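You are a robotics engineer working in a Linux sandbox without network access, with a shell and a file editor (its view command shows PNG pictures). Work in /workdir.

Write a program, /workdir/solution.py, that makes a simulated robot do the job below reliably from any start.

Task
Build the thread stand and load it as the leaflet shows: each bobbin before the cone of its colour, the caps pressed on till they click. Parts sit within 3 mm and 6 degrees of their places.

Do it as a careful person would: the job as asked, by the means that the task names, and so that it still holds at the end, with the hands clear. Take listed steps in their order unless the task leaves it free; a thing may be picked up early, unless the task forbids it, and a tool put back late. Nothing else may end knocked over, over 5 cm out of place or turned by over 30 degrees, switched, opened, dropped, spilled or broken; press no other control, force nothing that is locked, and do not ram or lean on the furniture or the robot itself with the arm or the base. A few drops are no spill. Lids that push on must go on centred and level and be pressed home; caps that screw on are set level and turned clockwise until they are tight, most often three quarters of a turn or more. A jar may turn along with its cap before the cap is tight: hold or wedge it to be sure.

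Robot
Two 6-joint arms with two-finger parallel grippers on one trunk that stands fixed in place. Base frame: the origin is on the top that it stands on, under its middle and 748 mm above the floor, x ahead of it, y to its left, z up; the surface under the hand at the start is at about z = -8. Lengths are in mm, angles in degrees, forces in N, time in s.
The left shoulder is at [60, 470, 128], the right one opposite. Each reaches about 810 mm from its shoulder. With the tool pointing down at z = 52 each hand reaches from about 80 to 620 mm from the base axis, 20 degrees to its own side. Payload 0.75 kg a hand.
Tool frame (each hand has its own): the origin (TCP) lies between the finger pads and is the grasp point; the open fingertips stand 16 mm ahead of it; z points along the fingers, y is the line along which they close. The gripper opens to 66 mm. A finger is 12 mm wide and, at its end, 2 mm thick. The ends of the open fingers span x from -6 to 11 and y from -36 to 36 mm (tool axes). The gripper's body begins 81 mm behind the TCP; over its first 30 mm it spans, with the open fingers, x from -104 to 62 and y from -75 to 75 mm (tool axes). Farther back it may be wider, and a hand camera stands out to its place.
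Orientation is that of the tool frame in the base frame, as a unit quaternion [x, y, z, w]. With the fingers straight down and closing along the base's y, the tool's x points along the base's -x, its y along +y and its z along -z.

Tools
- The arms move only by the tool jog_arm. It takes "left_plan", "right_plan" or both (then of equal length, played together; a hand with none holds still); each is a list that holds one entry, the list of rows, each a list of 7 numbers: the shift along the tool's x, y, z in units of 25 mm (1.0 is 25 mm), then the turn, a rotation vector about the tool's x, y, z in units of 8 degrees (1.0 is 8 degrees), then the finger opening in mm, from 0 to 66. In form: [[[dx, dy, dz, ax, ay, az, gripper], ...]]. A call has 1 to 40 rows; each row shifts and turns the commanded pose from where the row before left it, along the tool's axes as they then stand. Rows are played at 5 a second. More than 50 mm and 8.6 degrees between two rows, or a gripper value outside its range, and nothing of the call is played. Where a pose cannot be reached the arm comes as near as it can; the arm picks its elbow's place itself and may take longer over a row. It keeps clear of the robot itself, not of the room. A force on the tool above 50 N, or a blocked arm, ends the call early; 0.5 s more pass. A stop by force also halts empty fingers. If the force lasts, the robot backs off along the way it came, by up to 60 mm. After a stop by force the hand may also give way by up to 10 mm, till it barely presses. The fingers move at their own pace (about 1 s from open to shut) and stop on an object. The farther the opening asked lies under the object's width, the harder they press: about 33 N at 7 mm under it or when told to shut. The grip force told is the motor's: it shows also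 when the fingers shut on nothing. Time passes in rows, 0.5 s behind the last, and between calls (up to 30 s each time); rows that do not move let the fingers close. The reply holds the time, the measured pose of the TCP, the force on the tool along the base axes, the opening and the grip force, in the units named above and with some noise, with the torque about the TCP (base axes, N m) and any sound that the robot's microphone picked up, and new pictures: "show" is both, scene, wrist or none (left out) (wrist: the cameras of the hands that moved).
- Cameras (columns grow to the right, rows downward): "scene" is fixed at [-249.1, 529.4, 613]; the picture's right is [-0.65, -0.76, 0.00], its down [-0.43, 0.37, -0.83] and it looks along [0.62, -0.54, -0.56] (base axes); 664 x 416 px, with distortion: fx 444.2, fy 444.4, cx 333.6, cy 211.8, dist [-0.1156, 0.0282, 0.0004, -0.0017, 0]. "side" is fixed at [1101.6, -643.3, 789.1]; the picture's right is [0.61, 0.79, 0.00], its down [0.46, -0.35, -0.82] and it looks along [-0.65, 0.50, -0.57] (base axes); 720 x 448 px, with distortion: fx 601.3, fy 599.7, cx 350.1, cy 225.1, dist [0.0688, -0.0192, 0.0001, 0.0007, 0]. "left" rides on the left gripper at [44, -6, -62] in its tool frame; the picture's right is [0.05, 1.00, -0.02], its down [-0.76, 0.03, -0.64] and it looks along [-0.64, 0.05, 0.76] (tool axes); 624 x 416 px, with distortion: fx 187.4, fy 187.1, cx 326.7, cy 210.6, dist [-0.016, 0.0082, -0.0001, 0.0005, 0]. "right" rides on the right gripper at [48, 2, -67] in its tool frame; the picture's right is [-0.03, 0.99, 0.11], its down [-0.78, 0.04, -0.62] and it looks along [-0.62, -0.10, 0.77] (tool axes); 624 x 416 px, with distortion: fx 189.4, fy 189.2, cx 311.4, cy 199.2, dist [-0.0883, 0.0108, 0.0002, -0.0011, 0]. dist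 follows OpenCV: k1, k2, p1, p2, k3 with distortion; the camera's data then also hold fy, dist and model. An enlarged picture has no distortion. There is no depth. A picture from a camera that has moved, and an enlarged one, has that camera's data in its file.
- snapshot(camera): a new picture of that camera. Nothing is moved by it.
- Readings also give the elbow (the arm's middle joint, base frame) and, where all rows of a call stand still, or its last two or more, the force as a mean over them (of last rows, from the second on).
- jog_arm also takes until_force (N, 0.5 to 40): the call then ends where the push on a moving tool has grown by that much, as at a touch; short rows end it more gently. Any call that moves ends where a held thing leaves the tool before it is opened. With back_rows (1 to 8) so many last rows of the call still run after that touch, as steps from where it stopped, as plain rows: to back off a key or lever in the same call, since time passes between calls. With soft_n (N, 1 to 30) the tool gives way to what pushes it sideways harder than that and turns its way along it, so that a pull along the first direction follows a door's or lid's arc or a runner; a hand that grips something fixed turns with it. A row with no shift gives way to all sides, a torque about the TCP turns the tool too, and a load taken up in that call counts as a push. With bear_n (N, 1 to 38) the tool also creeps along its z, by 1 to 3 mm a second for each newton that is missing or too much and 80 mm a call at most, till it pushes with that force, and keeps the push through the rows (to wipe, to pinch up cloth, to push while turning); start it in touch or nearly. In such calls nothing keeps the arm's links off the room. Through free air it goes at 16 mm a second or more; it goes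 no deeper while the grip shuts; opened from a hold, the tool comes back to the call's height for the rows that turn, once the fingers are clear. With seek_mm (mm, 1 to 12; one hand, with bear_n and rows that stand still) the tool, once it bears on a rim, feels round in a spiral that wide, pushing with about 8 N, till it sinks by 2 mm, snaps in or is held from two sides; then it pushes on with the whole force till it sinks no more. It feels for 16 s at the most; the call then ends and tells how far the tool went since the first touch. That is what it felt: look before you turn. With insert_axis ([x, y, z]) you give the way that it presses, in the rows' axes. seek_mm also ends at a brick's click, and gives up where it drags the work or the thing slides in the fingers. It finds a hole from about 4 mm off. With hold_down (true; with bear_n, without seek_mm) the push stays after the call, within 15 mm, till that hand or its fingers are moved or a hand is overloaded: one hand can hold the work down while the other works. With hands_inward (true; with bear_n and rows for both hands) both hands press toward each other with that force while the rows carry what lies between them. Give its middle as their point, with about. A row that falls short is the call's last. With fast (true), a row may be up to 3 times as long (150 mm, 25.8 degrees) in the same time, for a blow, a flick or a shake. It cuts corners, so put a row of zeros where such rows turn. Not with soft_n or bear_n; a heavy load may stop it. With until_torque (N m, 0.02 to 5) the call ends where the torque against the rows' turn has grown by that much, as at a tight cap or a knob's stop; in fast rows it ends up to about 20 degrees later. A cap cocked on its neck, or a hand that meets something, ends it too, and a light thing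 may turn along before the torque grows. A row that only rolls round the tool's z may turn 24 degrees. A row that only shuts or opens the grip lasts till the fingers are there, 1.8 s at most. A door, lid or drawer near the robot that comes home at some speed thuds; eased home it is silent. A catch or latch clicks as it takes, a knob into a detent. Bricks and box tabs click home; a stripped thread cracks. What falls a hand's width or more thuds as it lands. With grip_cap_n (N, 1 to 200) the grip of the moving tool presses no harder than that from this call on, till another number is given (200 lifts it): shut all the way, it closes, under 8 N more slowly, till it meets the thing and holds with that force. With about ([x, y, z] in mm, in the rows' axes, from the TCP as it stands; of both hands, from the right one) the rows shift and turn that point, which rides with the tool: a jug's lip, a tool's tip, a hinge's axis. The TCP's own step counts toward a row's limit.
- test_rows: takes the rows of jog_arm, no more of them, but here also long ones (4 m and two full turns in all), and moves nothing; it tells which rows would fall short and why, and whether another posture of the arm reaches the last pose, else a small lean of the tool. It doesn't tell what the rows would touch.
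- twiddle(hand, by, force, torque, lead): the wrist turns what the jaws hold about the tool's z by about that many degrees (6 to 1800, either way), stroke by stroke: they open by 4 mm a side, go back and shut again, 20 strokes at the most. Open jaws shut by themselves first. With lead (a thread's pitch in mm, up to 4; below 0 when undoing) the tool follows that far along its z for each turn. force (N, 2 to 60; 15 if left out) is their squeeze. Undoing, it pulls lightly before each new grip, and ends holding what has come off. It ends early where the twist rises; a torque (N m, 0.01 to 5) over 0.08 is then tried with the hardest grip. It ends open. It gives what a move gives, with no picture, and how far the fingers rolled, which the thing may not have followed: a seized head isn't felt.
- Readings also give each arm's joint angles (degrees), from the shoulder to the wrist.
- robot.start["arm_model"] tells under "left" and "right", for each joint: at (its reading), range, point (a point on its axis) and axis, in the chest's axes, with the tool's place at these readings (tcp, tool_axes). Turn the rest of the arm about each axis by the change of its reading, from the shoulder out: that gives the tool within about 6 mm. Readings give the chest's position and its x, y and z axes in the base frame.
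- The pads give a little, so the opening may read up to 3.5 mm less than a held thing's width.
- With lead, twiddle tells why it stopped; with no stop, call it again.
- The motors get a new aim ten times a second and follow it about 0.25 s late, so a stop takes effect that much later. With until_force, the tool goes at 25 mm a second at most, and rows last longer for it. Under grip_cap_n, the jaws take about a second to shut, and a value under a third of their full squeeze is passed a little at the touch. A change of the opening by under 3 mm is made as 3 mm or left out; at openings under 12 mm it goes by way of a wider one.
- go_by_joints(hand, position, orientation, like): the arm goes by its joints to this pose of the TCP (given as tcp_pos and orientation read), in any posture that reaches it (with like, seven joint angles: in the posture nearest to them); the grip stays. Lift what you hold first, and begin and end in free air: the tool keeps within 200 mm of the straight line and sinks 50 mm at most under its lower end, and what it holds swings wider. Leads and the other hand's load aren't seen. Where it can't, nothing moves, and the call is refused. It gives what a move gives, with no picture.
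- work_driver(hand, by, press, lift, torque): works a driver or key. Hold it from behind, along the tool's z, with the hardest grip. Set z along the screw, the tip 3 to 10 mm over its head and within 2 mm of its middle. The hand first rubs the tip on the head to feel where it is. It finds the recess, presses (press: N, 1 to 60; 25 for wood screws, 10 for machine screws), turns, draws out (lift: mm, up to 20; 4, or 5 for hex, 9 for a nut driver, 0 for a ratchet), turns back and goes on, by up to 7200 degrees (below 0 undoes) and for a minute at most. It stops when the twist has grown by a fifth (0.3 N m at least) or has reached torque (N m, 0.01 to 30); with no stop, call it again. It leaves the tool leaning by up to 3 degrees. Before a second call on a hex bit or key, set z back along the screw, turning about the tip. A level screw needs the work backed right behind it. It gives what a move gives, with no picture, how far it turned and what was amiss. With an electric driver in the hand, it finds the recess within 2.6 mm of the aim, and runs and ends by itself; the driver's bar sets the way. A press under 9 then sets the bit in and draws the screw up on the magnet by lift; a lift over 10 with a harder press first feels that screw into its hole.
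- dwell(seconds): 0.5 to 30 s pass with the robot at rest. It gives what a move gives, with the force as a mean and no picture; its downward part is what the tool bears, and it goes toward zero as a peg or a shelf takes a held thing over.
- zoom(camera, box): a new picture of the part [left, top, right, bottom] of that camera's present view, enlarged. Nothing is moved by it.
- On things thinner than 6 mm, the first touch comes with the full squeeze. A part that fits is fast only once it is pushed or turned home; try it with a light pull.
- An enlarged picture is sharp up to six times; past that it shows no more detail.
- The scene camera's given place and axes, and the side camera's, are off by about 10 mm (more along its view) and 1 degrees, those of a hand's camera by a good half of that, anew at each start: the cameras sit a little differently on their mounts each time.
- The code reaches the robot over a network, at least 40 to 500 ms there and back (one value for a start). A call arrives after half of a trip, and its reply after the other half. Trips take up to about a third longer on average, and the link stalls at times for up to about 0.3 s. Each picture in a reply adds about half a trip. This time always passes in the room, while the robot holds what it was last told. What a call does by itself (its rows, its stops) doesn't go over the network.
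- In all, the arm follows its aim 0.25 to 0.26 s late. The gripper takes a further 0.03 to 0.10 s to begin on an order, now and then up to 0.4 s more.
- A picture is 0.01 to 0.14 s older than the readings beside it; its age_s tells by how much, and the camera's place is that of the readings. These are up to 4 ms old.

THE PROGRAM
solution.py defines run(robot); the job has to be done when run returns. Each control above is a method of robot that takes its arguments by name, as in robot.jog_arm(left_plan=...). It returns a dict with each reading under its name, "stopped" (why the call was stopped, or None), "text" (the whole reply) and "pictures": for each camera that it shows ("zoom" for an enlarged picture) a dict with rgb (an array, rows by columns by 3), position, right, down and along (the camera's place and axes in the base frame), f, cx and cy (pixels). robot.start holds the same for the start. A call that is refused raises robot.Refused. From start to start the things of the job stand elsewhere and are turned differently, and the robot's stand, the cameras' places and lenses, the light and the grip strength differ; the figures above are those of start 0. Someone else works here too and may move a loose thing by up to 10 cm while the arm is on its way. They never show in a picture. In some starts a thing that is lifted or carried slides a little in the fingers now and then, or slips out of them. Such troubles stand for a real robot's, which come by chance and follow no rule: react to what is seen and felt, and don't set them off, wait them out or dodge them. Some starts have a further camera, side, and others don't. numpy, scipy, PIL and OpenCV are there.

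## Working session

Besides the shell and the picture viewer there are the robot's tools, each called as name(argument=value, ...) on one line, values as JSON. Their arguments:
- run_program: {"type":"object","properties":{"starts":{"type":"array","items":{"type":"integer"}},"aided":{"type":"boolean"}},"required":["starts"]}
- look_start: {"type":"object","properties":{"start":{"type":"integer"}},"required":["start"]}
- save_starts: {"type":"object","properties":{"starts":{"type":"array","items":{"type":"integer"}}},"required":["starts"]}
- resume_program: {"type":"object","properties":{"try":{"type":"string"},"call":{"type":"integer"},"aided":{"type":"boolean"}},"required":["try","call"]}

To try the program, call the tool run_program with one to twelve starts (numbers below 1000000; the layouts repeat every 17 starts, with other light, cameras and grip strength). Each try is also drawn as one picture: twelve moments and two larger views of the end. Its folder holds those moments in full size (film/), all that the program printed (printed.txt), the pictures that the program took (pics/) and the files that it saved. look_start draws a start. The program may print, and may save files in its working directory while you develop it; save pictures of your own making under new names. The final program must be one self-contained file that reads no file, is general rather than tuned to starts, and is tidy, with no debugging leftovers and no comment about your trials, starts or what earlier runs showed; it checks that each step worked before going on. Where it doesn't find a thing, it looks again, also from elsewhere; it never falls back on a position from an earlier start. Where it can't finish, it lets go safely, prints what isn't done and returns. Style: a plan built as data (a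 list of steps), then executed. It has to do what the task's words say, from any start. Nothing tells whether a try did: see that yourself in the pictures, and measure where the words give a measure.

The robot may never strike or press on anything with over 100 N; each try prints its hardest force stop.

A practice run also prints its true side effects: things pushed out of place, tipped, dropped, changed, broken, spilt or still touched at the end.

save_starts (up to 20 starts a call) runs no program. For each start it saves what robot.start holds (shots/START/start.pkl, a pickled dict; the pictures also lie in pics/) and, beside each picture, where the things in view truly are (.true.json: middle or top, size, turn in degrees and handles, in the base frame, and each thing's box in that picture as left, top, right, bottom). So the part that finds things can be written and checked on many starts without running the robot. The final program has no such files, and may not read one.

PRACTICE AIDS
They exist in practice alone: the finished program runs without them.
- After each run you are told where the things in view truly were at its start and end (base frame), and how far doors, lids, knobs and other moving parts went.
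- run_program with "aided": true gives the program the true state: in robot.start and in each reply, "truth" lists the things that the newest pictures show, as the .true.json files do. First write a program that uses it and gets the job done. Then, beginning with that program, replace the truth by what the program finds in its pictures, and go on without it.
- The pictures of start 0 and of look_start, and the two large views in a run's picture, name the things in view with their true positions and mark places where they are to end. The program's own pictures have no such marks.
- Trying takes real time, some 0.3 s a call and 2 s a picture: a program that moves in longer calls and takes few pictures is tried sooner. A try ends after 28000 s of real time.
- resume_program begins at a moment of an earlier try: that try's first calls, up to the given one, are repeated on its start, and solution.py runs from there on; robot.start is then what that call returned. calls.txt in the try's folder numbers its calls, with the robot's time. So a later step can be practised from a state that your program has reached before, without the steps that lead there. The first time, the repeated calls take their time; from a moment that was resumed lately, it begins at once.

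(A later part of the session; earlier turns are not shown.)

View /workdir/runs/033_start221/film.png

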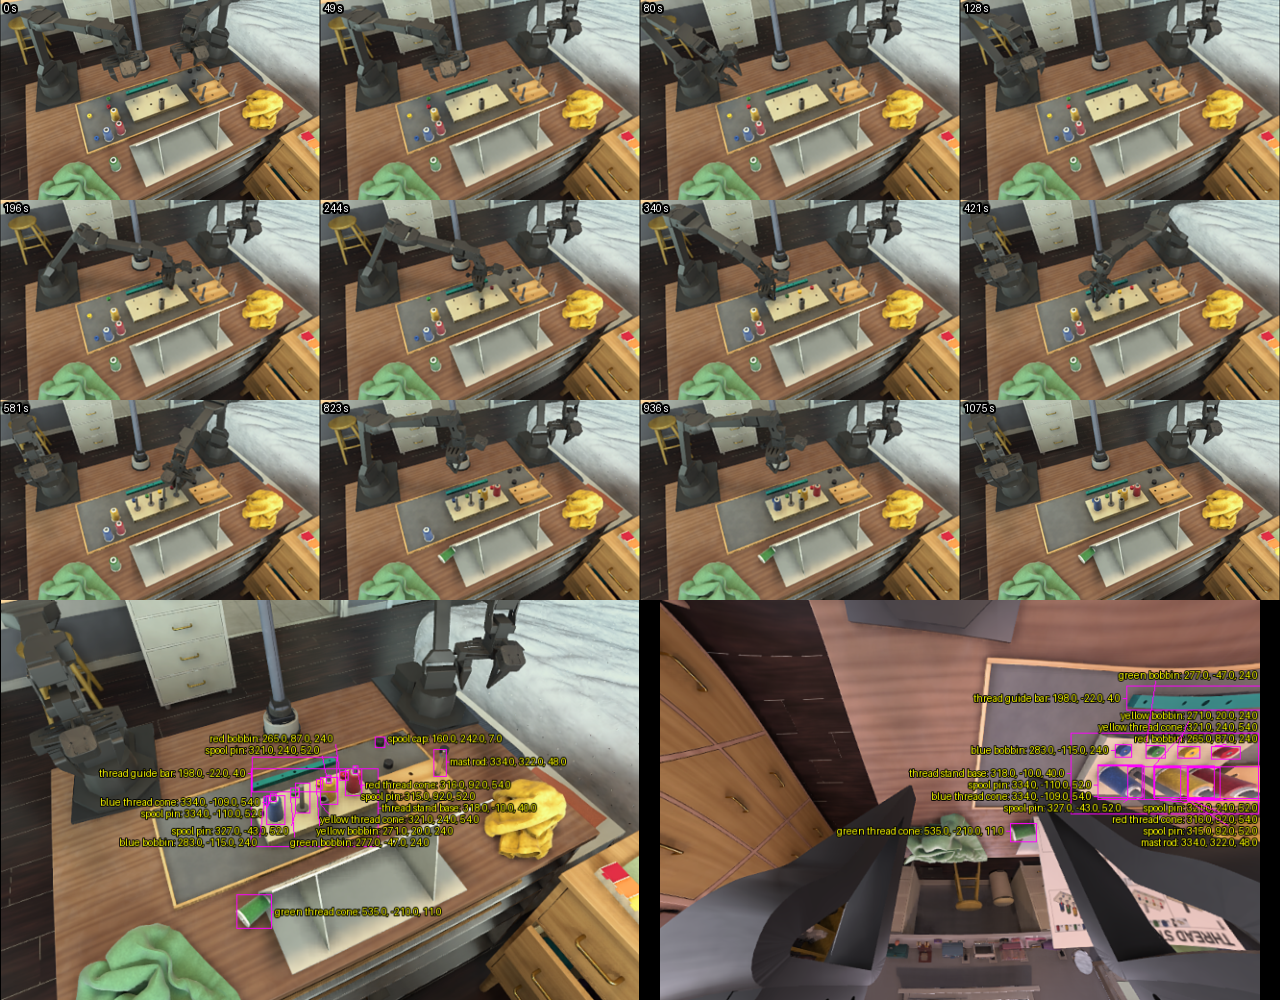

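```bash
cd /workdir; ls runs/033_start221; wc -l runs/033_start221/calls.txt; wc -l src/*
```

```text
calls.txt
film
film.png
pics
printed.txt
solution.py
474 runs/033_start221/calls.txt
    19 src/00_head.py
   316 src/10_geometry.py
   250 src/20_vision.py
   366 src/30_arm.py
   204 src/40_scene.py
   259 src/50_planner.py
   219 src/55_lookout.py
   480 src/60_job.py
  2113 total
```

```bash
cd /workdir && ls; ls dev; cat src/00_head.py src/10_geometry.py
```

```text
dev
pics
runs
shots
solution.py
src
start0
view
ba0.pkl
ba0.py
ba1.py
ba2.py
bd.py
bd2.py
body.py
build.sh
cal.py
clean_032.txt
col.pkl
common.py
d1.py
d2.py
d3.py
dims.py
dims2.py
e1.py
e2.py
e3.py
ed.py
exp0.py
fing0.py
fing1.py
fr.py
hue.py
hue2.pkl
hue2.py
hue3.py
log.py
lp.py
m1.py
m2.py
m3.py
m4.py
margins.py
mc.py
meas.pkl
mk.py
mont.py
mq.py
ms.py
mt.pkl
mt.py
mv.py
nz.py
pk.py
pk2.py
rp.py
s.py
sol.py
survey.py
t1.py
t10.py
t2.py
t3.py
t4.py
t5.py
t6.py
t7.py
t8.py
t9.py
tg.py
v.py
v2.py
x1.py
"""Builds the thread stand and loads it as its leaflet shows.

The hand cameras are first calibrated on the stand and on the fingers. Each part is then found,
gripped, measured in the fingers, lined up with its seat by sight, seated and checked.
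Lengths are in mm and angles in degrees; poses are 4 x 4 matrices.
"""
import contextlib
import itertools
import re
from collections import namedtuple
from functools import cache, cached_property
from operator import itemgetter

import cv2
import numpy as np
from numpy.linalg import inv, norm
from scipy.ndimage import gaussian_filter1d
from scipy.spatial import ConvexHull
from scipy.spatial.transform import Rotation
# ------------------------------------------------------------------------------------- poses

UP = np.array([0.0, 0.0, 1.0])
first = itemgetter(0)


def frame(rotation, position):
    pose = np.eye(4)
    pose[:3, :3] = rotation
    pose[:3, 3] = position
    return pose


def shift(x=0.0, y=0.0, z=0.0):
    return frame(np.eye(3), (x, y, z))


def turn(axis, degrees):
    i, j = {"x": (1, 2), "y": (2, 0), "z": (0, 1)}[axis]
    pose = np.eye(4)
    pose[i, i] = pose[j, j] = np.cos(np.radians(degrees))
    pose[j, i] = np.sin(np.radians(degrees))
    pose[i, j] = -pose[j, i]
    return pose


def nudge(step):
    """The pose for six numbers: a shift and a rotation vector."""
    return frame(cv2.Rodrigues(np.radians(step[3:6]))[0], step[:3])


def offset(pose):
    """The six numbers for a pose; the inverse of nudge."""
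    return np.r_[pose[:3, 3], Rotation.from_matrix(pose[:3, :3]).as_rotvec(degrees=True)]


def carry(pose, points):
    return np.asarray(points) @ pose[:3, :3].T + pose[:3, 3]


def unit(vectors):
    return vectors / (norm(vectors, axis=-1, keepdims=True) + 1e-9)


def angle(a, b):
    return np.degrees(np.arccos(np.clip(unit(a) @ unit(b), -1, 1)))


def bearing(vector):
    return np.degrees(np.arctan2(vector[1], vector[0]))


def lattice(xs, ys, zs):
    return np.stack(np.meshgrid(xs, ys, zs, indexing="ij"), -1).reshape(-1, 3).astype(float)


def spread(half, step):
    count = int(half / step + 1e-6)
    return step * np.arange(-count, count + 1)


# ------------------------------------------------------------------------------------ shapes

def line(start, end, count):
    """Samples of a straight edge, each a point and its tangent."""
    start, along = np.array(start, float), np.subtract(end, start)
    points = start + (np.arange(count)[:, None] + 0.5) / count * along
    return np.hstack([points, np.tile(unit(along), (count, 1))])


def ring(radius, z, count, x=0.0, y=0.0):
    """Samples of a level circle."""
    a = 2 * np.pi * (np.arange(count) + 0.5) / count
    cos, sin, zero = np.cos(a), np.sin(a), np.zeros(count)
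    return np.stack([x + radius * cos, y + radius * sin, z + zero, -sin, cos, zero], 1)


def rectangle(half_x, half_y, z, step, x=0.0, y=0.0):
    corners = [(x + i * half_x, y + j * half_y, z) for i, j in ((1, -1), (1, 1), (-1, 1), (-1, -1))]
    return np.vstack([line(a, b, max(5, int(norm(np.subtract(a, b)) / step)))
                      for a, b in zip(corners, corners[1:] + corners[:1])])


class Shape:
    """A body of convex pieces, known in a picture by its marks and, at its contour, by its rims."""

    lying, reversible = 90.0, False

    def __init__(self, pieces, marks=(), scale=1.0, rims=()):
        self.pieces = [scale * np.array(piece) for piece in pieces]
        self.scale, self.corners = scale, np.vstack(self.pieces)
        self.middle = (self.corners.min(0) + self.corners.max(0)) / 2
        self.radius = norm(self.corners - self.middle, axis=1).max()
        self.height = self.corners[:, 2].max()
        self.broad = np.ptp(self.corners[:, :2], axis=0).min() > 60       # so that things can stand on it
        self.hulls = [np.unique(ConvexHull(piece).equations.round(5), axis=0) for piece in self.pieces]
        self.marks, self.rims = (np.vstack([np.zeros((0, 6)), *edges]) * ([scale] * 3 + [1] * 3)
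                                 for edges in (marks, rims))

    @cached_property
    def inside(self):
        """Points that fill the body."""
        step = min(self.radius / 6, 7)
        points = self.middle + lattice(*(spread(half, step) for half in np.ptp(self.corners, axis=0) / 2))
        return points[self.clearance(points) < -0.5]

    @cached_property
    def points(self):
        """Points that stand for the body in checks of clearance."""
        return np.vstack([self.corners, self.inside])

    def clearance(self, points):
        """About how far each point is outside the body."""
        return np.min([(points @ hull[:, :3].T + hull[:, 3]).max(1) for hull in self.hulls], 0)

    def hides(self, points, eye, margin):
        """Which points the body, grown by margin, hides from the eye."""
        hidden = np.zeros(len(points), bool)
        for hull in self.hulls:
            near = points @ hull[:, :3].T + hull[:, 3] - margin
            slope = (eye - points) @ hull[:, :3].T + 1e-9
            crossing = -near / slope
            enters = np.where(slope < 0, crossing, 0).max(1)
            leaves = np.where(slope > 0, crossing, 1).min(1)
            hidden |= enters < leaves
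        return hidden

    def contour(self, eye):
        return self.rims

    def outline(self, eye):
        """The edge samples that show from the eye, each with the side (1 or -1; 0 for a mark) that is outside."""
        contour = self.contour(eye)
        sights = unit(contour[:, :3] - eye)
        shown = ~self.hides(contour[:, :3] + 5 * sights, eye, -0.05)
        contour, sights = contour[shown], sights[shown]
        beside = contour[:, :3] + 25 * sights + 0.8 * unit(np.cross(contour[:, 3:], sights))
        marks = self.marks[~self.hides(self.marks[:, :3], eye, -0.5)]
        return np.vstack([np.c_[contour, 1 - 2 * self.hides(beside, eye, 0)], np.c_[marks, np.zeros(len(marks))]])


class Plate(Shape):
    """A pale plate. Where its side shows as a thin strip, the top's edge cannot be told and is left out."""

    def outline(self, eye):
        samples = super().outline(eye)
        strip = PLATE * abs(unit(np.cross(samples[:, 3:6], samples[:, :3] - eye))[:, 2])
        covered = self.hides(samples[:, :3] - 0.9 * PLATE * self.scale * UP, eye, -0.05)
        return samples[covered | (strip < 1) | (strip > 7)]


class Lathe(Shape):
    """A turned body: convex sections, each a list of (radius, z), and circles marked on it."""

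    def __init__(self, sections, marks=(), scale=1.0):
        pieces = [np.vstack([ring(r, z, 16)[:, :3] for r, z in section]) for section in sections]
        super().__init__(pieces, [ring(r, z, int(10 + 1.5 * r)) for r, z in marks], scale)
        self.sections = [scale * np.array(section, float) for section in sections]
        self.rims = np.vstack([ring(r, z, int(14 + 2 * r)) for r, z in np.vstack(self.sections)])

    def contour(self, eye):
        samples = [self.rims]
        reach, facing = np.hypot(eye[0], eye[1]) + 1e-6, np.arctan2(eye[1], eye[0])
        for section in self.sections:
            for (r0, z0), (r1, z1) in zip(section, section[1:]):
                cosine = (r0 + (r1 - r0) * (eye[2] - z0) / (z1 - z0)) / reach
                if z1 - z0 < 2 or abs(cosine) >= 1:
                    continue
                count = 1 + int(0.45 * (z1 - z0) * reach / norm(eye - z0 * UP))
                for a in (facing - np.arccos(cosine), facing + np.arccos(cosine)):
                    out = np.array([np.cos(a), np.sin(a), 0])
                    samples.append(line(r0 * out + z0 * UP, r1 * out + z1 * UP, count))
        return np.vstack(samples)

    @cached_property
    def reversible(self):
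        radii = np.vstack(self.sections)[:, 0]
        return bool((radii == radii[::-1]).all())

    @cached_property
    def lying(self):
        """How far the axis leans when the body lies on its side."""
        profile = np.vstack(self.sections)
        hull = profile[ConvexHull(profile).vertices]
        outward, upward = max(np.roll(hull, -1, axis=0) - hull, key=lambda side: side[1])
        return 90 - np.degrees(np.arctan2(outward, upward))

    @cached_property
    def underside(self):
        """Points along the side on which the body lies."""
        radii, heights = np.vstack(self.sections).T
        more = np.arange(3, self.height, 6)
        radii, heights = np.r_[radii, np.interp(more, heights, radii)], np.r_[heights, more]
        return np.c_[radii, 0 * radii, np.clip(heights, 3, self.height - 3)]


class Body(namedtuple("Body", "shape pose")):
    """A shape at a pose."""

    @property
    def middle(self):
        return carry(self.pose, self.shape.middle)

    @property
    def corners(self):
        return carry(self.pose, self.shape.corners)

    @cached_property
    def bounds(self):
        return self.corners.min(0), self.corners.max(0)

    def clearance(self, points):
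        return self.shape.clearance((points - self.pose[:3, 3]) @ self.pose[:3, :3])


def resting(shape, place, lean, yaw):
    """The pose of a shape that rests with its middle over a place."""
    pose = turn("z", yaw) @ turn("y", lean) @ shift(*-shape.middle)
    return shift(*place - carry(pose, shape.corners)[:, 2].min() * UP) @ pose


PITCH = np.array([105.0, 35.0, -35.0, -105.0])      # the stand's four stations, left to right
HOLE_X, PEG_X, SOCKET_X = 6.0, -46.0, 52.0
PLATE, SOCKET = 22.0, 66.0


def kit(scale):
    """The kit's shapes. The stand's origin is the middle of its top, a part's that of its foot."""
    stand_pieces = [lattice((-66, 66), (-145, 145), (-PLATE, 0)),
                    lattice((SOCKET_X - 9.8, SOCKET_X + 9.8), (-9.8, 9.8), (0, SOCKET))]
    stand_edges = [rectangle(66, 145, 0, 6), ring(7.0, SOCKET, 16, SOCKET_X),
                   *(ring(5.4, 0, 14, HOLE_X, y) for y in PITCH)]
    bar_edges = [rectangle(9, 120, 14, 8), ring(4.4, 14, 20),
                 *(ring(2.5, 14, 8, 0, y) for y in PITCH)]
    mast = [[(5.8, 0), (7, 1.2), (7, 20)], [(9, 20), (9, 23.3), (8.3, 24)], [(7, 24), (7, 84)],
            [(9, 84), (9, 88)], [(4, 88), (4, 102.5), (2.5, 104)]]
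    return {
        "stand": Plate(stand_pieces, stand_edges, scale),
        "bar": Shape([lattice((-9, 9), (-120, 120), (0, 14))], bar_edges, scale,
                     [rectangle(9, 120, 0, 8)]),
        "socket": Shape(stand_pieces[1:], [ring(7.3, SOCKET, 30, SOCKET_X)], scale,
                        [rectangle(9.8, 9.8, SOCKET, 2.5, SOCKET_X),
                         *(line(foot, foot + SOCKET * UP, 14) for foot in stand_pieces[1][::2])]),
        "peg": Lathe([[(2.75, 0), (2.75, 12.8), (1.55, 14)]], [(2.75, 12.8)], scale),
        "bobbin": Lathe([[(10, 0), (10.25, 0.25), (10.25, 0.8)], [(9.05, 0.8), (9.05, 10.9)],
                         [(10.25, 10.9), (10.25, 11.45), (10, 11.7)]], [(3.3, 0.45), (3.3, 11.25)], scale),
        "pin": Lathe([[(3.8, 0), (5, 1.2), (5, 14)], [(16, 14.2), (16, 17.4), (15.4, 18)],
                      [(6, 18), (6, 96.2), (4.2, 98)]], [], scale),
        "cone": Lathe([[(21, 0), (21, 3)], [(19.8, 3), (16.8, 60)],
                       [(11.2, 60), (11.2, 65.3), (10.5, 66)]],
                      [(7.2, 0), (19.8, 3), (11.25, 60.05), (7.2, 66)], scale),
        "cap": Lathe([[(12.5, 0), (13, 0.5), (13, 17), (11, 19)]], [(6.4, 0), (11, 19)], scale),
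        "mast": Lathe(mast, [], scale),
        "spigot": Lathe(mast, [(4, 102.5), (2.5, 104)], scale),     # the mast, seen from close above
    }


TABLE_Z, BLOCK_Z = -28.0, -6.0
DRAWING = turn("y", 29.7) @ shift(0, -97, 45.5) @ turn("y", -90) @ np.diag([0.52, 0.52, 0.52, 1])


def furnishings(scale):
    """The shapes around the stand, in the tray's frame, which is the stand's when that is centred."""
    rims = [lattice(xs, ys, (TABLE_Z, -16.5)) for xs, ys in (
        ((-171, -165), (-380, 380)), ((123, 129), (-380, 380)),
        ((-171, 129), (-380, -374)), ((-171, 129), (374, 380)))]
    block = lattice((-12, 104), (190, 366), (-PLATE, BLOCK_Z))
    return {
        "table": Shape([lattice((-500, 450), (-700, 700), (-60, TABLE_Z))], [], scale),
        "tray": Shape([lattice((-171, 129), (-380, 380), (TABLE_Z, -PLATE))], [], scale),
        "rim": Shape(rims, [], scale),
        "block": Shape([block], [], scale),
        "landmarks": Shape([*rims, block], [rectangle(58, 88, BLOCK_Z, 8, 46, 278)], scale,
                           [rectangle(150 - k, 380 - k, -16.5, 9, -21) for k in (0, 6)]),
    }


def trunk(shoulders):
    """The room that the robot keeps clear round the plinths of its arms and round its post."""
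    plinth = Lathe([[(119, -20), (119, 84)], [(76, 84), (76, 134)], [(10, 134), (10, 340)]])
    post = Lathe([[(58, -20), (58, 51)], [(38, 51), (38, 107)], [(20, 107), (20, 500)]])
    return [Body(post, shift()), *(Body(plinth, shift(x, y)) for x, y, _ in shoulders)]


def leaflet(scale):
    """The leaflet, marked with its view from above. Its origin is the middle of its front edge."""
    drawn = np.vstack([rectangle(66, 145, 0, 16), rectangle(9, 120, 0, 24, SOCKET_X),
                       *(ring(21, 0, 12, HOLE_X, y) for y in PITCH),
                       *(ring(10.25, 0, 10, PEG_X, y) for y in PITCH)])
    drawn = np.hstack([carry(DRAWING, drawn[:, :3]), unit(drawn[:, 3:] @ DRAWING[:3, :3].T)])
    easel = np.vstack([lattice((0, 195), (-212, 212), [0]), lattice([154.3], (-212, 212), [270])])
    return Shape([easel + [0.3, 0, 0]], [drawn], scale)


# A finger's corners in the tool's frame; y counts outward from half the opening.
FINGER = {
    "tip_near": (8.44, 0.18, 15.84), "tip_far": (-1.44, 0.13, 16.16), "tip_out": (8.65, 1.37, 15.87),
    "knee_in": (18.0, 6.5, -36.7), "knee_out": (19.25, 23.04, -36.36),
    "root_far": (-26.4, 7.54, -50.78), "root_out": (-26.4, 26.0, -55.0),
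    "window_tip": (2.39, 1.64, -2.34), "window_far": (-17.5, 7.35, -55.39),
    "window_near": (10.0, 6.37, -43.18),
}
PADS = np.array([3.5, 0.0, 8.0])       # the middle of the grip
FINGER_EDGES = [("tip_near", "tip_far", 10), ("tip_out", "knee_out", 14),
                ("tip_far", "root_far", 14), ("window_tip", "window_far", 10),
                ("window_tip", "window_near", 10)]


def fingers(opening):
    pieces, edges = [], []
    for side in (-1, 1):
        at = {name: (x, side * (y + opening / 2), z) for name, (x, y, z) in FINGER.items()}
        pieces.append(list(at.values()))
        pieces.append(lattice((-27, 25), side * (opening / 2 + np.array([7, 27])), (-64, -40)))
        edges += [line(at[a], at[b], count) for a, b, count in FINGER_EDGES]
    return Shape(pieces, edges)
```

```bash
cd /workdir && cat src/50_planner.py src/40_scene.py
```

```text
# ---------------------------------------------------------------------------------- planning

# How each kind of part is gripped: its width, the heights on it that will do, how far ahead of
# the TCP the pads take it, and the tool's best tilt and its heading against it.
Hold = namedtuple("Hold", "width heights ahead tilt heading", defaults=[0])
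HOLDS = {
    "bobbin": Hold(20.5, (6, 11), 12, 5),
    "pin": Hold(12, (76, 58, 44, 33, 88), 6, 10),
    "cone": Hold(36, (40, 50, 25), 6, 15),
    "cap": Hold(26, (9, 14), 9, 5),
    "mast": Hold(14, (58, 70, 40), 8, 35),
    "bar": Hold(18, (7,), 11, 5, 90),
}
Transfer = namedtuple("Transfer", "cost arm grasp pick opening")


def pointing(place, heading, tilt):
    """A tool pose: fingers down, then tilted toward the heading with the camera underneath."""
    return shift(*place) @ turn("z", heading) @ turn("y", 180 - tilt)


def grasps(part, start, goal):
    """The ways to grip a part between two poses, as (cost, the tool's pose in the part's frame)."""
    hold, shape = HOLDS[part.kind], part.shape
    begins_upright, ends_upright = (abs(pose[2, 2]) > 0.8 for pose in (start, goal))
    flip = 180 * (start[2, 2] < -0.8)
    tilts = [np.copysign(abs(flip - abs(tilt)), tilt) for tilt in range(-95, 96, 10)]
    for (rank, height), tilt in itertools.product(enumerate(hold.heights), tilts):
        grasp = pointing(height * shape.scale * UP, hold.heading, tilt) @ shift(-3.5, 0, -hold.ahead)
        floors = [(resting(shape, 0 * UP, flip, 0), 3)] * int(begins_upright or ends_upright)
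        if not (begins_upright and ends_upright):
            floors.append((resting(shape, 0 * UP, shape.lying, 0) @ turn("z", 180 * (tilt < 0)), 7))
        for floor, most in floors:      # the fingertips are raised clear of what the part rests on
            lowest = carry(floor @ grasp, list(FINGER.values()))[:, 2].min()
            grasp = shift(*np.clip(2 - lowest, 0, most) * floor[2, :3]) @ grasp
        askew = tilt - hold.tilt if ends_upright else abs(tilt) - 90
        yield (0.3 if shape.height > 30 else 1) * rank + (askew / 45) ** 2, grasp


def stand_off(shape, grasp):
    """The step back, in the tool's frame, that takes the open fingers clear of a part."""
    return shift(z=-np.clip(26 - carry(inv(grasp), shape.corners)[:, 2].min(), 32, 60))


@cache
def hand(opening):
    """Points on the hand, in the tool's frame."""
    def box(xs, ys, zs):
        points = lattice(*(np.linspace(a, b, 2 + int(abs(b - a) / 18)) for a, b in (xs, ys, zs)))
        return points[((points == points.min(0)) | (points == points.max(0))).any(1)]

    finger = [line(FINGER[a], FINGER[b], 12)[:, :3] for a, b in (
        ("tip_near", "knee_in"), ("tip_out", "knee_out"), ("tip_far", "root_far"), ("tip_far", "root_out"))]
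    finger = np.vstack([*finger, *FINGER.values(), box((-27, 22), (7, 26), (-62, -46))]) + [0, opening / 2, 0]
    return np.vstack([finger, finger * [1, -1, 1], box((-22, 22), (-75, 75), (-100, -64)),
                      box((-38, 30), (-30, 30), (-235, -110)), box((-108, -45), (-24, 24), (-150, -103)),
                      box((36, 62), (-17, 17), (-82, -56))])


def risk(points, room, bodies):
    """For each body, 0 if all points have the room that they want and 1 at a touch; summed."""
    total, low, high = 0.0, points.min(0) - room.max(), points.max(0) + room.max()
    for body in bodies:
        least, most = body.bounds
        if (least > high).any() or (most < low).any():
            continue
        wanted = room + 3 * (not body.shape.broad)
        near = np.maximum(least - points, points - most).max(1) < wanted
        if near.any():
            total += max(1 - (body.clearance(points[near]) / wanted[near]).min(), 0) ** 2
    return total


def hand_risk(tools, opening, bodies, extra=0.0):
    """The risk for the hand at all these poses; its tips want less room than its body."""
    points = hand(round(opening))
    room = extra + np.clip(3.4 - 0.12 * points[:, 2], 1.5, 13)
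    return risk(np.vstack([carry(tool, points) for tool in tools]), np.tile(room, len(tools)), bodies)


def load_risk(tools, load, bodies, room):
    """The risk for a body that the hand holds at all these poses."""
    points = np.vstack([carry(tool @ load.pose, load.shape.points[::2]) for tool in tools])
    return risk(points, np.full(len(points), room), bodies)


def strain(arm, tools):
    """How awkward the worst of these poses is for the arm; infinite if one is out of reach."""
    worst = 0.0
    for tool in tools:
        joints = arm.posture(tool)
        if joints is None:
            return np.inf
        cramped = np.maximum(1 - np.abs(joints[:, None] - arm.limits).min(1) / 24, 0)
        worst = max(worst, 3 * cramped @ cramped + (joints[3] / 100) ** 2 + (joints[5] / 170) ** 2)
    return worst


def likeness(tool, other):
    """How alike two grips are: 1 if they are the same, 0 if they are well apart or crosswise."""
    return max(1 - norm(abs(tool - other)[:3, 3] / 30 + np.cross(tool[:3, 1], other[:3, 1]) ** 2), 0)


def cheapest(options, surcharge, limit=np.inf):
    """The cheapest (cost, option) once the slow surcharge(option, leeway) is added to each cost."""
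    best = (limit, None)
    for cost, option in sorted(options, key=first):
        if cost >= best[0]:
            break
        extra, result = surcharge(option, best[0] - cost)
        if cost + extra < best[0]:
            best = (cost + extra, result)
    return best if best[1] is not None else (np.inf, None)


def price(danger, bearable=1.0):
    return 6 * danger / bearable if danger < bearable else np.inf


def spins(shape, pose):
    """The poses that are as good as this one for a part, being turned about its axis."""
    if not isinstance(shape, Lathe):
        return [pose, pose @ turn("z", 180)]
    if abs(pose[2, 2]) > 0.8:
        return [pose @ turn("z", spin) for spin in range(0, 360, 12)]
    ends = [pose] + [pose @ shift(z=shape.height) @ turn("x", 180)] * shape.reversible
    return [end @ turn("z", bearing(end[2]) + spin) for end in ends for spin in (0, 180, 12, -12, 168, 192)]


class Planner:
    """Chooses grips and routes that are within reach and touch nothing."""

    def __init__(self, scene, arms, bearable=1.0):
        self.scene, self.arms = scene, arms
        self.bearable = bearable    # the risk that a pick may have; above 1, the fingers may graze things

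    def stooping(self, tool):
        """The cost of bringing the hand's body low beside the tray, where other things lie about."""
        tray, body = self.scene.fixture("tray"), carry(tool, [(62, 0, -56), (-108, 0, -103)])
        heights = body[:, 2] - tray.middle[2]
        beside = tray.clearance(body - heights[:, None] * UP) > 0
        return (beside * np.maximum(55 - heights, 0) ** 2).sum() / 400

    def picking(self, arm, part, pose, grasp, limit=np.inf):
        """The best (cost, (tool pose, opening)) for taking the part from this pose."""
        bodies, back, width = self.scene.obstacles(part), stand_off(part.shape, grasp), HOLDS[part.kind].width
        tools = [spun @ grasp for spun in spins(part.shape, pose)]
        options = [(strain(arm, [tool, tool @ back, shift(z=30) @ tool]) + self.stooping(tool)
                    + sum(likeness(tool, tried) for tried in part.tried), tool) for tool in tools]

        def surcharge(tool, leeway_left):
            way = [tool, tool @ shift(z=back[2, 3] / 2), tool @ back, shift(z=25) @ tool]

            def opened(opening, _):
                risks = [hand_risk([tool], closing, bodies) for closing in np.arange(width, opening, 5)]
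                return price(max(hand_risk(way, opening, bodies), *risks), self.bearable), (tool, opening)

            if price(hand_risk([tool], width, bodies), self.bearable) >= leeway_left:
                return np.inf, None
            return cheapest([(0, width + 20), (0.5, width + 10), (2, width + 5)], opened, leeway_left)

        return cheapest(options, surcharge, limit)

    def placing(self, arm, part, pose, depth, grasp, limit=np.inf):
        """The best (cost, tool pose) for lowering the part to this pose from depth above it."""
        bodies, back = self.scene.obstacles(part), stand_off(part.shape, grasp)
        tools = [spun @ grasp for spun in spins(part.shape, pose)]
        options = [(strain(arm, [shift(z=depth + 15) @ tool, tool, tool @ back]), tool) for tool in tools]

        def surcharge(tool, _):
            way = [tool, tool @ shift(z=back[2, 3] / 2), tool @ back]
            way += [shift(z=z) @ tool for z in np.arange(15, depth + 30, 20)]
            return price(hand_risk(way, HOLDS[part.kind].width + 10, bodies)), tool

        return cheapest(options, surcharge, limit)

    def transfer(self, part, start, goal, depth, limit=12.0):
        """The best way for one hand to take the part from start to goal, or None."""
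        def surcharge(option, leeway_left):
            arm, grasp = option
            taking, pick = self.picking(arm, part, start, grasp, leeway_left)
            if pick is None:
                return np.inf, None
            putting, _ = self.placing(arm, part, goal, depth, grasp, leeway_left - taking)
            return taking + putting, (arm, grasp, *pick)

        able = [arm for arm in self.arms
                if max(norm(pose[:3, 3] - arm.shoulder) for pose in (start, goal)) < arm.links.sum()]
        # To be lined up, the part's foot and the seat under it have to be in the camera's view.
        options = [(cost + 6 * (depth > 0 and not arm.sees(carry(inv(grasp), -20 * UP))), (arm, grasp))
                   for cost, grasp in grasps(part, start, goal) for arm in able]
        cost, best = cheapest(options, surcharge, limit)
        return best and Transfer(cost, *best)

    def rests(self, part, near):
        """Poses in which the part could be put down on the tray, as (cost, pose), roomy and near first."""
        scene, shape = self.scene, part.shape
        spots = scene.scale * lattice(spread(110, 20) - 20, spread(340, 20), [-PLATE])
        spots = carry(scene.calibration.tray(), spots)
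        others = [*scene.blockers(part), scene.fixture("rim"), *scene.trunk]
        room = np.min([body.clearance(spots + 3 * UP) for body in others], 0)
        costs = norm(spots - near, axis=1) / 300 + (np.maximum(70 - room, 0) / 30) ** 2
        leans = [(0, 0)] + [(shape.lying, yaw) for yaw in range(0, 360, 45)] * isinstance(shape, Lathe)
        for _ in range(3):
            best = costs.argmin()
            for lean, yaw in leans:
                pose = resting(shape, spots[best], lean, yaw)
                points = carry(pose, shape.points)
                unsteady = (lean == 0) == (part.kind in ("pin", "mast"))
                if risk(points, np.full(len(points), 6.0), others) == 0:
                    yield costs[best] + 3 * unsteady, pose
            costs[norm(spots - spots[best], axis=1) < 70] = np.inf

    def relay(self, part, goal, depth, limit):
        """A pose to put the part down in for a better grip, and the transfer to it; or None."""
        def surcharge(rest, leeway_left):
            onward = self.transfer(part, rest, goal, depth, min(leeway_left, 8))
            righting = rest[2, 2] - part.pose[2, 2] > 0.5
            later = onward.cost if onward else 8 if righting else np.inf
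            transfer = self.transfer(part, part.pose, rest, 0, leeway_left - later)
            return (transfer.cost + later, (rest, transfer)) if transfer else (np.inf, None)

        return cheapest(self.rests(part, goal[:3, 3]), surcharge, limit)[1]

    def clear_away(self, part):
        """A free place for a part that is in the way, and the transfer to it; or None."""
        def surcharge(rest, leeway_left):
            transfer = self.transfer(part, part.pose, rest, 0, leeway_left)
            return (transfer.cost, (rest, transfer)) if transfer else (np.inf, None)

        return cheapest(self.rests(part, part.body.middle), surcharge, 12)[1]

    @staticmethod
    def raised(arm, tool, height):
        """The posture for the tool lifted to a height, and drawn in as far as its reach needs."""
        lift = max(height - tool[2, 3], 0)
        inward = unit((arm.shoulder - tool[:3, 3]) * [1, 1, 0])
        postures = (arm.posture(shift(*lift * (UP + pull * inward)) @ tool) for pull in (0, 0.3, 0.6, 1, -0.5))
        return next((joints for joints in postures if joints is not None), None)

    def route(self, arm, goal, load=None):
        """Postures that lead to the goal over the lowest clear way; load is a body in the hand."""
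        end, bodies = arm.posture(goal), self.scene.obstacles()
        if end is None:
            raise Trouble("the place is out of reach")

        def surcharge(height, _):
            way = [arm.joints, self.raised(arm, arm.tool(), height), self.raised(arm, goal, height), end]
            way = [joints for joints in way if joints is not None]
            tools = [arm.tool(joints) for a, b in zip(way, way[1:])
                     for joints in np.linspace(a, b, 2 + int(np.abs(b - a) @ [0.5, 0.4, 0.3, 0.1, 0.1, 0.1]))]
            across = [arm.tool(joints) for joints in np.linspace(way[1], way[-2], 30)]
            danger = hand_risk(tools, arm.opening, bodies) + hand_risk(across, arm.opening, bodies, 14)
            if load:
                danger += load_risk(tools, load, bodies, 5) + load_risk(across, load, bodies, 24)
            return 10 * danger, way[1:]

        lowest = min(arm.tool()[2, 3], goal[2, 3])
        return cheapest([(lift / 150, lowest + lift) for lift in range(0, 260, 25)], surcharge)[1]
# ------------------------------------------------------------------------------------- scene

HUES = {"red": -3, "yellow": 46, "green": 125, "teal": 185, "blue": 230}
COLOURS = ("red", "yellow", "green", "blue")
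CREAM = np.array([1.04, 1.02, 0.94])        # the tint of the stand's plate
TILE = 60.0         # the side of the squares in which the table is searched
STUB = 14.0         # how deep a pin or the mast stands in the block


def samples(pictures, points, blockers=()):
    """The colours that the pictures show at these points."""
    return np.vstack([np.ones((1, 3))] + [
        picture.gains * picture.colours(picture.project(points))[picture.shows(points, blockers)]
        for picture in pictures])


def white_balance(pictures, stand):
    """The gains that undo a camera's colour cast, by how it shows the stand's plate."""
    plate = np.median(samples(pictures, carry(stand, lattice(spread(50, 10), spread(120, 10), [0]))), 0)
    return CREAM * plate.mean() / plate


def paint(pictures, points, blockers=()):
    """The names that would do for the colour at these points; that of the nearest thread comes last."""
    colours = samples(pictures, points, blockers)
    chroma = colours @ np.exp(2j * np.pi * np.arange(3) / 3) / (colours.max(1) + 15)
    vivid = chroma[abs(chroma) >= np.percentile(abs(chroma), 85)].mean()
    off = {name: abs(np.angle(vivid / np.exp(1j * np.radians(hue)), deg=True)) for name, hue in HUES.items()}
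    names = ["steel"] + ["grey"] * bool(np.median(abs(chroma)) < 0.42)
    if abs(vivid) > 0.15:
        names += ["teal"] * bool(off["teal"] < 32) + [min(COLOURS, key=off.get)]
    return names


class Part:
    """One of the kit's parts, with what is known of where it is."""

    def __init__(self, kind, colour, shape):
        self.kind, self.colour, self.shape = kind, colour, shape
        self.pose = None        # None while it is held or lost
        self.seat = None        # its pose in the stand's frame, once it is seated
        self.tried = []         # the tool poses from which it was to be taken; a new try uses another
        # The share of its outline that has to show before it is taken; a bar slid lengthwise still half fits.
        self.need = 0.78 if kind == "bar" else 0.6

    def __str__(self):
        return f"{self.colour} {self.kind}"

    @property
    def body(self):
        return Body(self.shape, self.pose)


class Relief:
    """A map of how high some bodies reach, a cell to the millimetre."""

    ORIGIN, SIZE = np.array([300, 900]), np.array([1200, 1800])

    def __init__(self, bodies):
        pieces = sorted((carry(pose, piece) for shape, pose in bodies for piece in shape.pieces),
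                        key=lambda piece: piece[:, 2].max())
        self.heights = np.full(self.SIZE[::-1], pieces[0][:, 2].max(), np.float32)
        for piece in pieces:
            footprint = cv2.convexHull(np.int32(piece[:, :2] + self.ORIGIN))
            cv2.fillConvexPoly(self.heights, footprint, piece[:, 2].max())

    def under(self, points):
        cells = np.clip(points[..., :2] + self.ORIGIN, 0, self.SIZE - 1).astype(int)
        return self.heights[cells[..., 1], cells[..., 0]]


Sighting = namedtuple("Sighting", "kind pose support colours")


class Scene:
    """What stands where, as far as the pictures have shown it."""

    def __init__(self, calibration, shoulders):
        self.calibration, self.scale = calibration, calibration.scale
        self.trunk = trunk(shoulders)
        self.shapes = kit(self.scale) | furnishings(self.scale)
        self.leaflet = Body(leaflet(1.0), calibration.tray() @ self.scaled(170, 0, TABLE_Z))
        contents = [*itertools.product(("bobbin", "cone"), COLOURS), *[("pin", "grey")] * 4,
                    *[("cap", "grey")] * 4, ("mast", "steel"), ("bar", "teal")]
        self.parts = [Part(kind, colour, self.shapes[kind]) for kind, colour in contents]

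    def scaled(self, x, y, z):
        return shift(*self.scale * np.array([x, y, z], float))

    def on_stand(self, place):
        """The pose of a place on the stand, which is given at the kit's nominal size."""
        return self.calibration.stand() @ self.scaled(*place)

    def fixture(self, name):
        place = self.calibration.stand if name == "stand" else self.calibration.tray
        return Body(self.shapes[name], place())

    def blockers(self, without=None):
        """The bodies that can hide something, the stand first."""
        for part in self.parts:
            if part.seat is not None:
                part.pose = self.calibration.stand() @ part.seat
        return [self.fixture("stand"), self.fixture("block"), self.leaflet,
                *(part.body for part in self.parts if part.pose is not None and part is not without)]

    def obstacles(self, without=None):
        """The bodies that the hands keep clear of."""
        return [*self.blockers(without), *map(self.fixture, ("table", "tray", "rim")), *self.trunk]

    @staticmethod
    def best_views(pictures, place, count):
        """The pictures that show most of the surroundings of a place, the best first."""
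        around = place + lattice((-25, 0, 25), (-25, 0, 25), (0, 30))
        merits = [picture.shows(around).mean() * min(picture.per_mm(place), 2.5) for picture in pictures]
        return [pictures[k] for k in np.argsort(merits)[::-1][:count] if merits[k] > 0.12]

    def restings(self, kind, lean, yaw, places, relief):
        """How a part would rest at each place: pairs of a pose at the first one and shifts from there."""
        shape, offsets = self.shapes[kind], places - places[0]
        if kind not in ("pin", "mast", "cone") or lean % 180 == 0:
            in_block = self.fixture("block").clearance(places + 5 * UP) < 0
            floors = relief.under(places) - STUB * self.scale * in_block * (kind in ("pin", "mast"))
            return [(resting(shape, places[0], lean, yaw), offsets + np.outer(floors - places[0, 2], UP))]
        # What is long settles at the lean that brings its middle lowest.
        poses = [resting(shape, places[0], lean + more, yaw) for more in spread(28, 7)]
        sides = np.array([carry(pose, shape.underside) for pose in poses])[:, :, None]
        lifts = (relief.under(sides + offsets) - sides[..., 2]).max(1)
        best = (lifts + [carry(pose, shape.middle)[2:] for pose in poses]).argmin(0)
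        return [(poses[k], (offsets + np.outer(lifts[k], UP))[best == k]) for k in np.unique(best)]

    def candidates(self, kind, lean, pictures, tiles):
        """The likeliest poses of a kind of part that rests on one of the tiles at this lean."""
        shape, found = self.shapes[kind], []
        round_about = isinstance(shape, Lathe) and lean % 180 == 0
        yaws = [0] if round_about else np.arange(0, 180 if kind == "bar" else 360, 380 / shape.radius)
        offsets = lattice(spread(TILE / 2, 2), spread(TILE / 2, 2), [0]) @ self.calibration.tray()[:3, :3].T
        offsets = offsets[np.argsort(norm(offsets, axis=1))]
        relief = Relief(body for body in self.obstacles() if body.shape.height < 70 and body.shape.radius > 90)
        for tile in tiles:
            views = self.best_views(pictures, tile, 3 if round_about else 2)
            for yaw in yaws if views else ():
                for pose, moves in self.restings(kind, lean, yaw, tile + offsets, relief):
                    scores = scan(views, Body(shape, pose), moves, 1.3 if round_about else 2)
                    for _ in range(3 if round_about else 1):
                        best = scores.argmax()
                        found.append((scores[best], shift(*moves[best]) @ pose))
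                        scores[norm((moves - moves[best])[:, :2], axis=1) < 12] = 0
        return [pose for score, pose in sorted(found, key=first, reverse=True)[:25] if score > 0.25]

    def judge(self, kind, pose, pictures, reach=5, without=None):
        """Fits a candidate in the best picture of it, and tries the result in the next best."""
        shape, blockers, matches = self.shapes[kind], self.blockers(without), []
        views = self.best_views(pictures, carry(pose, shape.middle), 2) or pictures[:1]
        turning = 0 if isinstance(shape, Lathe) and abs(pose[2, 2]) > 0.99 else reach
        for picture in views:
            matches.append(seek(picture, Body(shape, pose), reach, turning, blockers))
            pose = matches[0].pose
        counts = np.array([match.count for match in matches])
        support = counts @ [match.support for match in matches] / (counts.sum() + 6)
        return Sighting(kind, pose, support, paint(views, carry(pose, shape.inside), blockers))

    def examine(self, kind, pose, picture, reach, without=None):
        """Judges a candidate in a close picture; one that stands may lean, if that fits much better."""
        sighting = self.judge(kind, pose, [picture], reach, without)
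        if sighting.support > 0.75 or abs(pose[2, 2]) < 0.8 or kind == "bar":
            return sighting
        pose = seek(picture, Body(self.shapes[kind], pose), reach + 10, 0, self.blockers(without), 21).pose
        leaning = self.judge(kind, pose, [picture], 2, without)
        note("   leaning", sighting.support, leaning.support, angle(leaning.pose[:3, 2], UP))
        return leaning if leaning.support > max(sighting.support + 0.12, 0.72) else sighting

    def forget_moved(self, pictures):
        """Counts as lost the loose parts whose places these pictures show without them."""
        for part in self.parts:
            if part.pose is not None and part.seat is None:
                corners, blockers = part.body.corners, self.blockers(part)
                views = [picture for picture in pictures if picture.shows(corners, blockers).mean() > 0.7]
                if views and self.judge(part.kind, part.pose, views, 8, part).support < 0.5:
                    note("gone", part)
                    part.pose = None

    def sightings(self, kinds, pictures, tiles, tipped):
        """What looks like these kinds of part on the tiles, upright or tipped over."""
        found = []
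        for kind in sorted(kinds):
            leans = [self.shapes[kind].lying] + [180] * (kind in ("cap", "cone")) if tipped else [0]
            chance = 0.1 * (tipped and kind in ("cap", "bobbin"))       # a plain oblong fits many things
            for lean in leans:
                for pose in self.candidates(kind, lean, pictures, tiles):
                    sighting = self.judge(kind, pose, pictures)
                    found.append(sighting._replace(support=sighting.support - chance))
        return found

    def taken(self, sighting, bodies):
        """Whether one of the bodies fills the place of a sighting."""
        filled = carry(sighting.pose, self.shapes[sighting.kind].inside)
        return any((body.clearance(filled) < (-1 if body.shape.broad else 2)).mean() > 0.3 for body in bodies)

    def tiles(self, xs, ys):
        """The middles of the squares that cover these ranges, given in the tray's frame."""
        spots = lattice(*(np.arange(low + TILE / 2, high + TILE / 2, TILE) for low, high in (xs, ys)), [0])
        places = carry(self.calibration.tray(), spots - PLATE * self.scale * UP)
        room = np.min([body.clearance(places + 40 * UP) for body in (self.leaflet, *self.trunk)], 0)
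        return places[room > -15]
```

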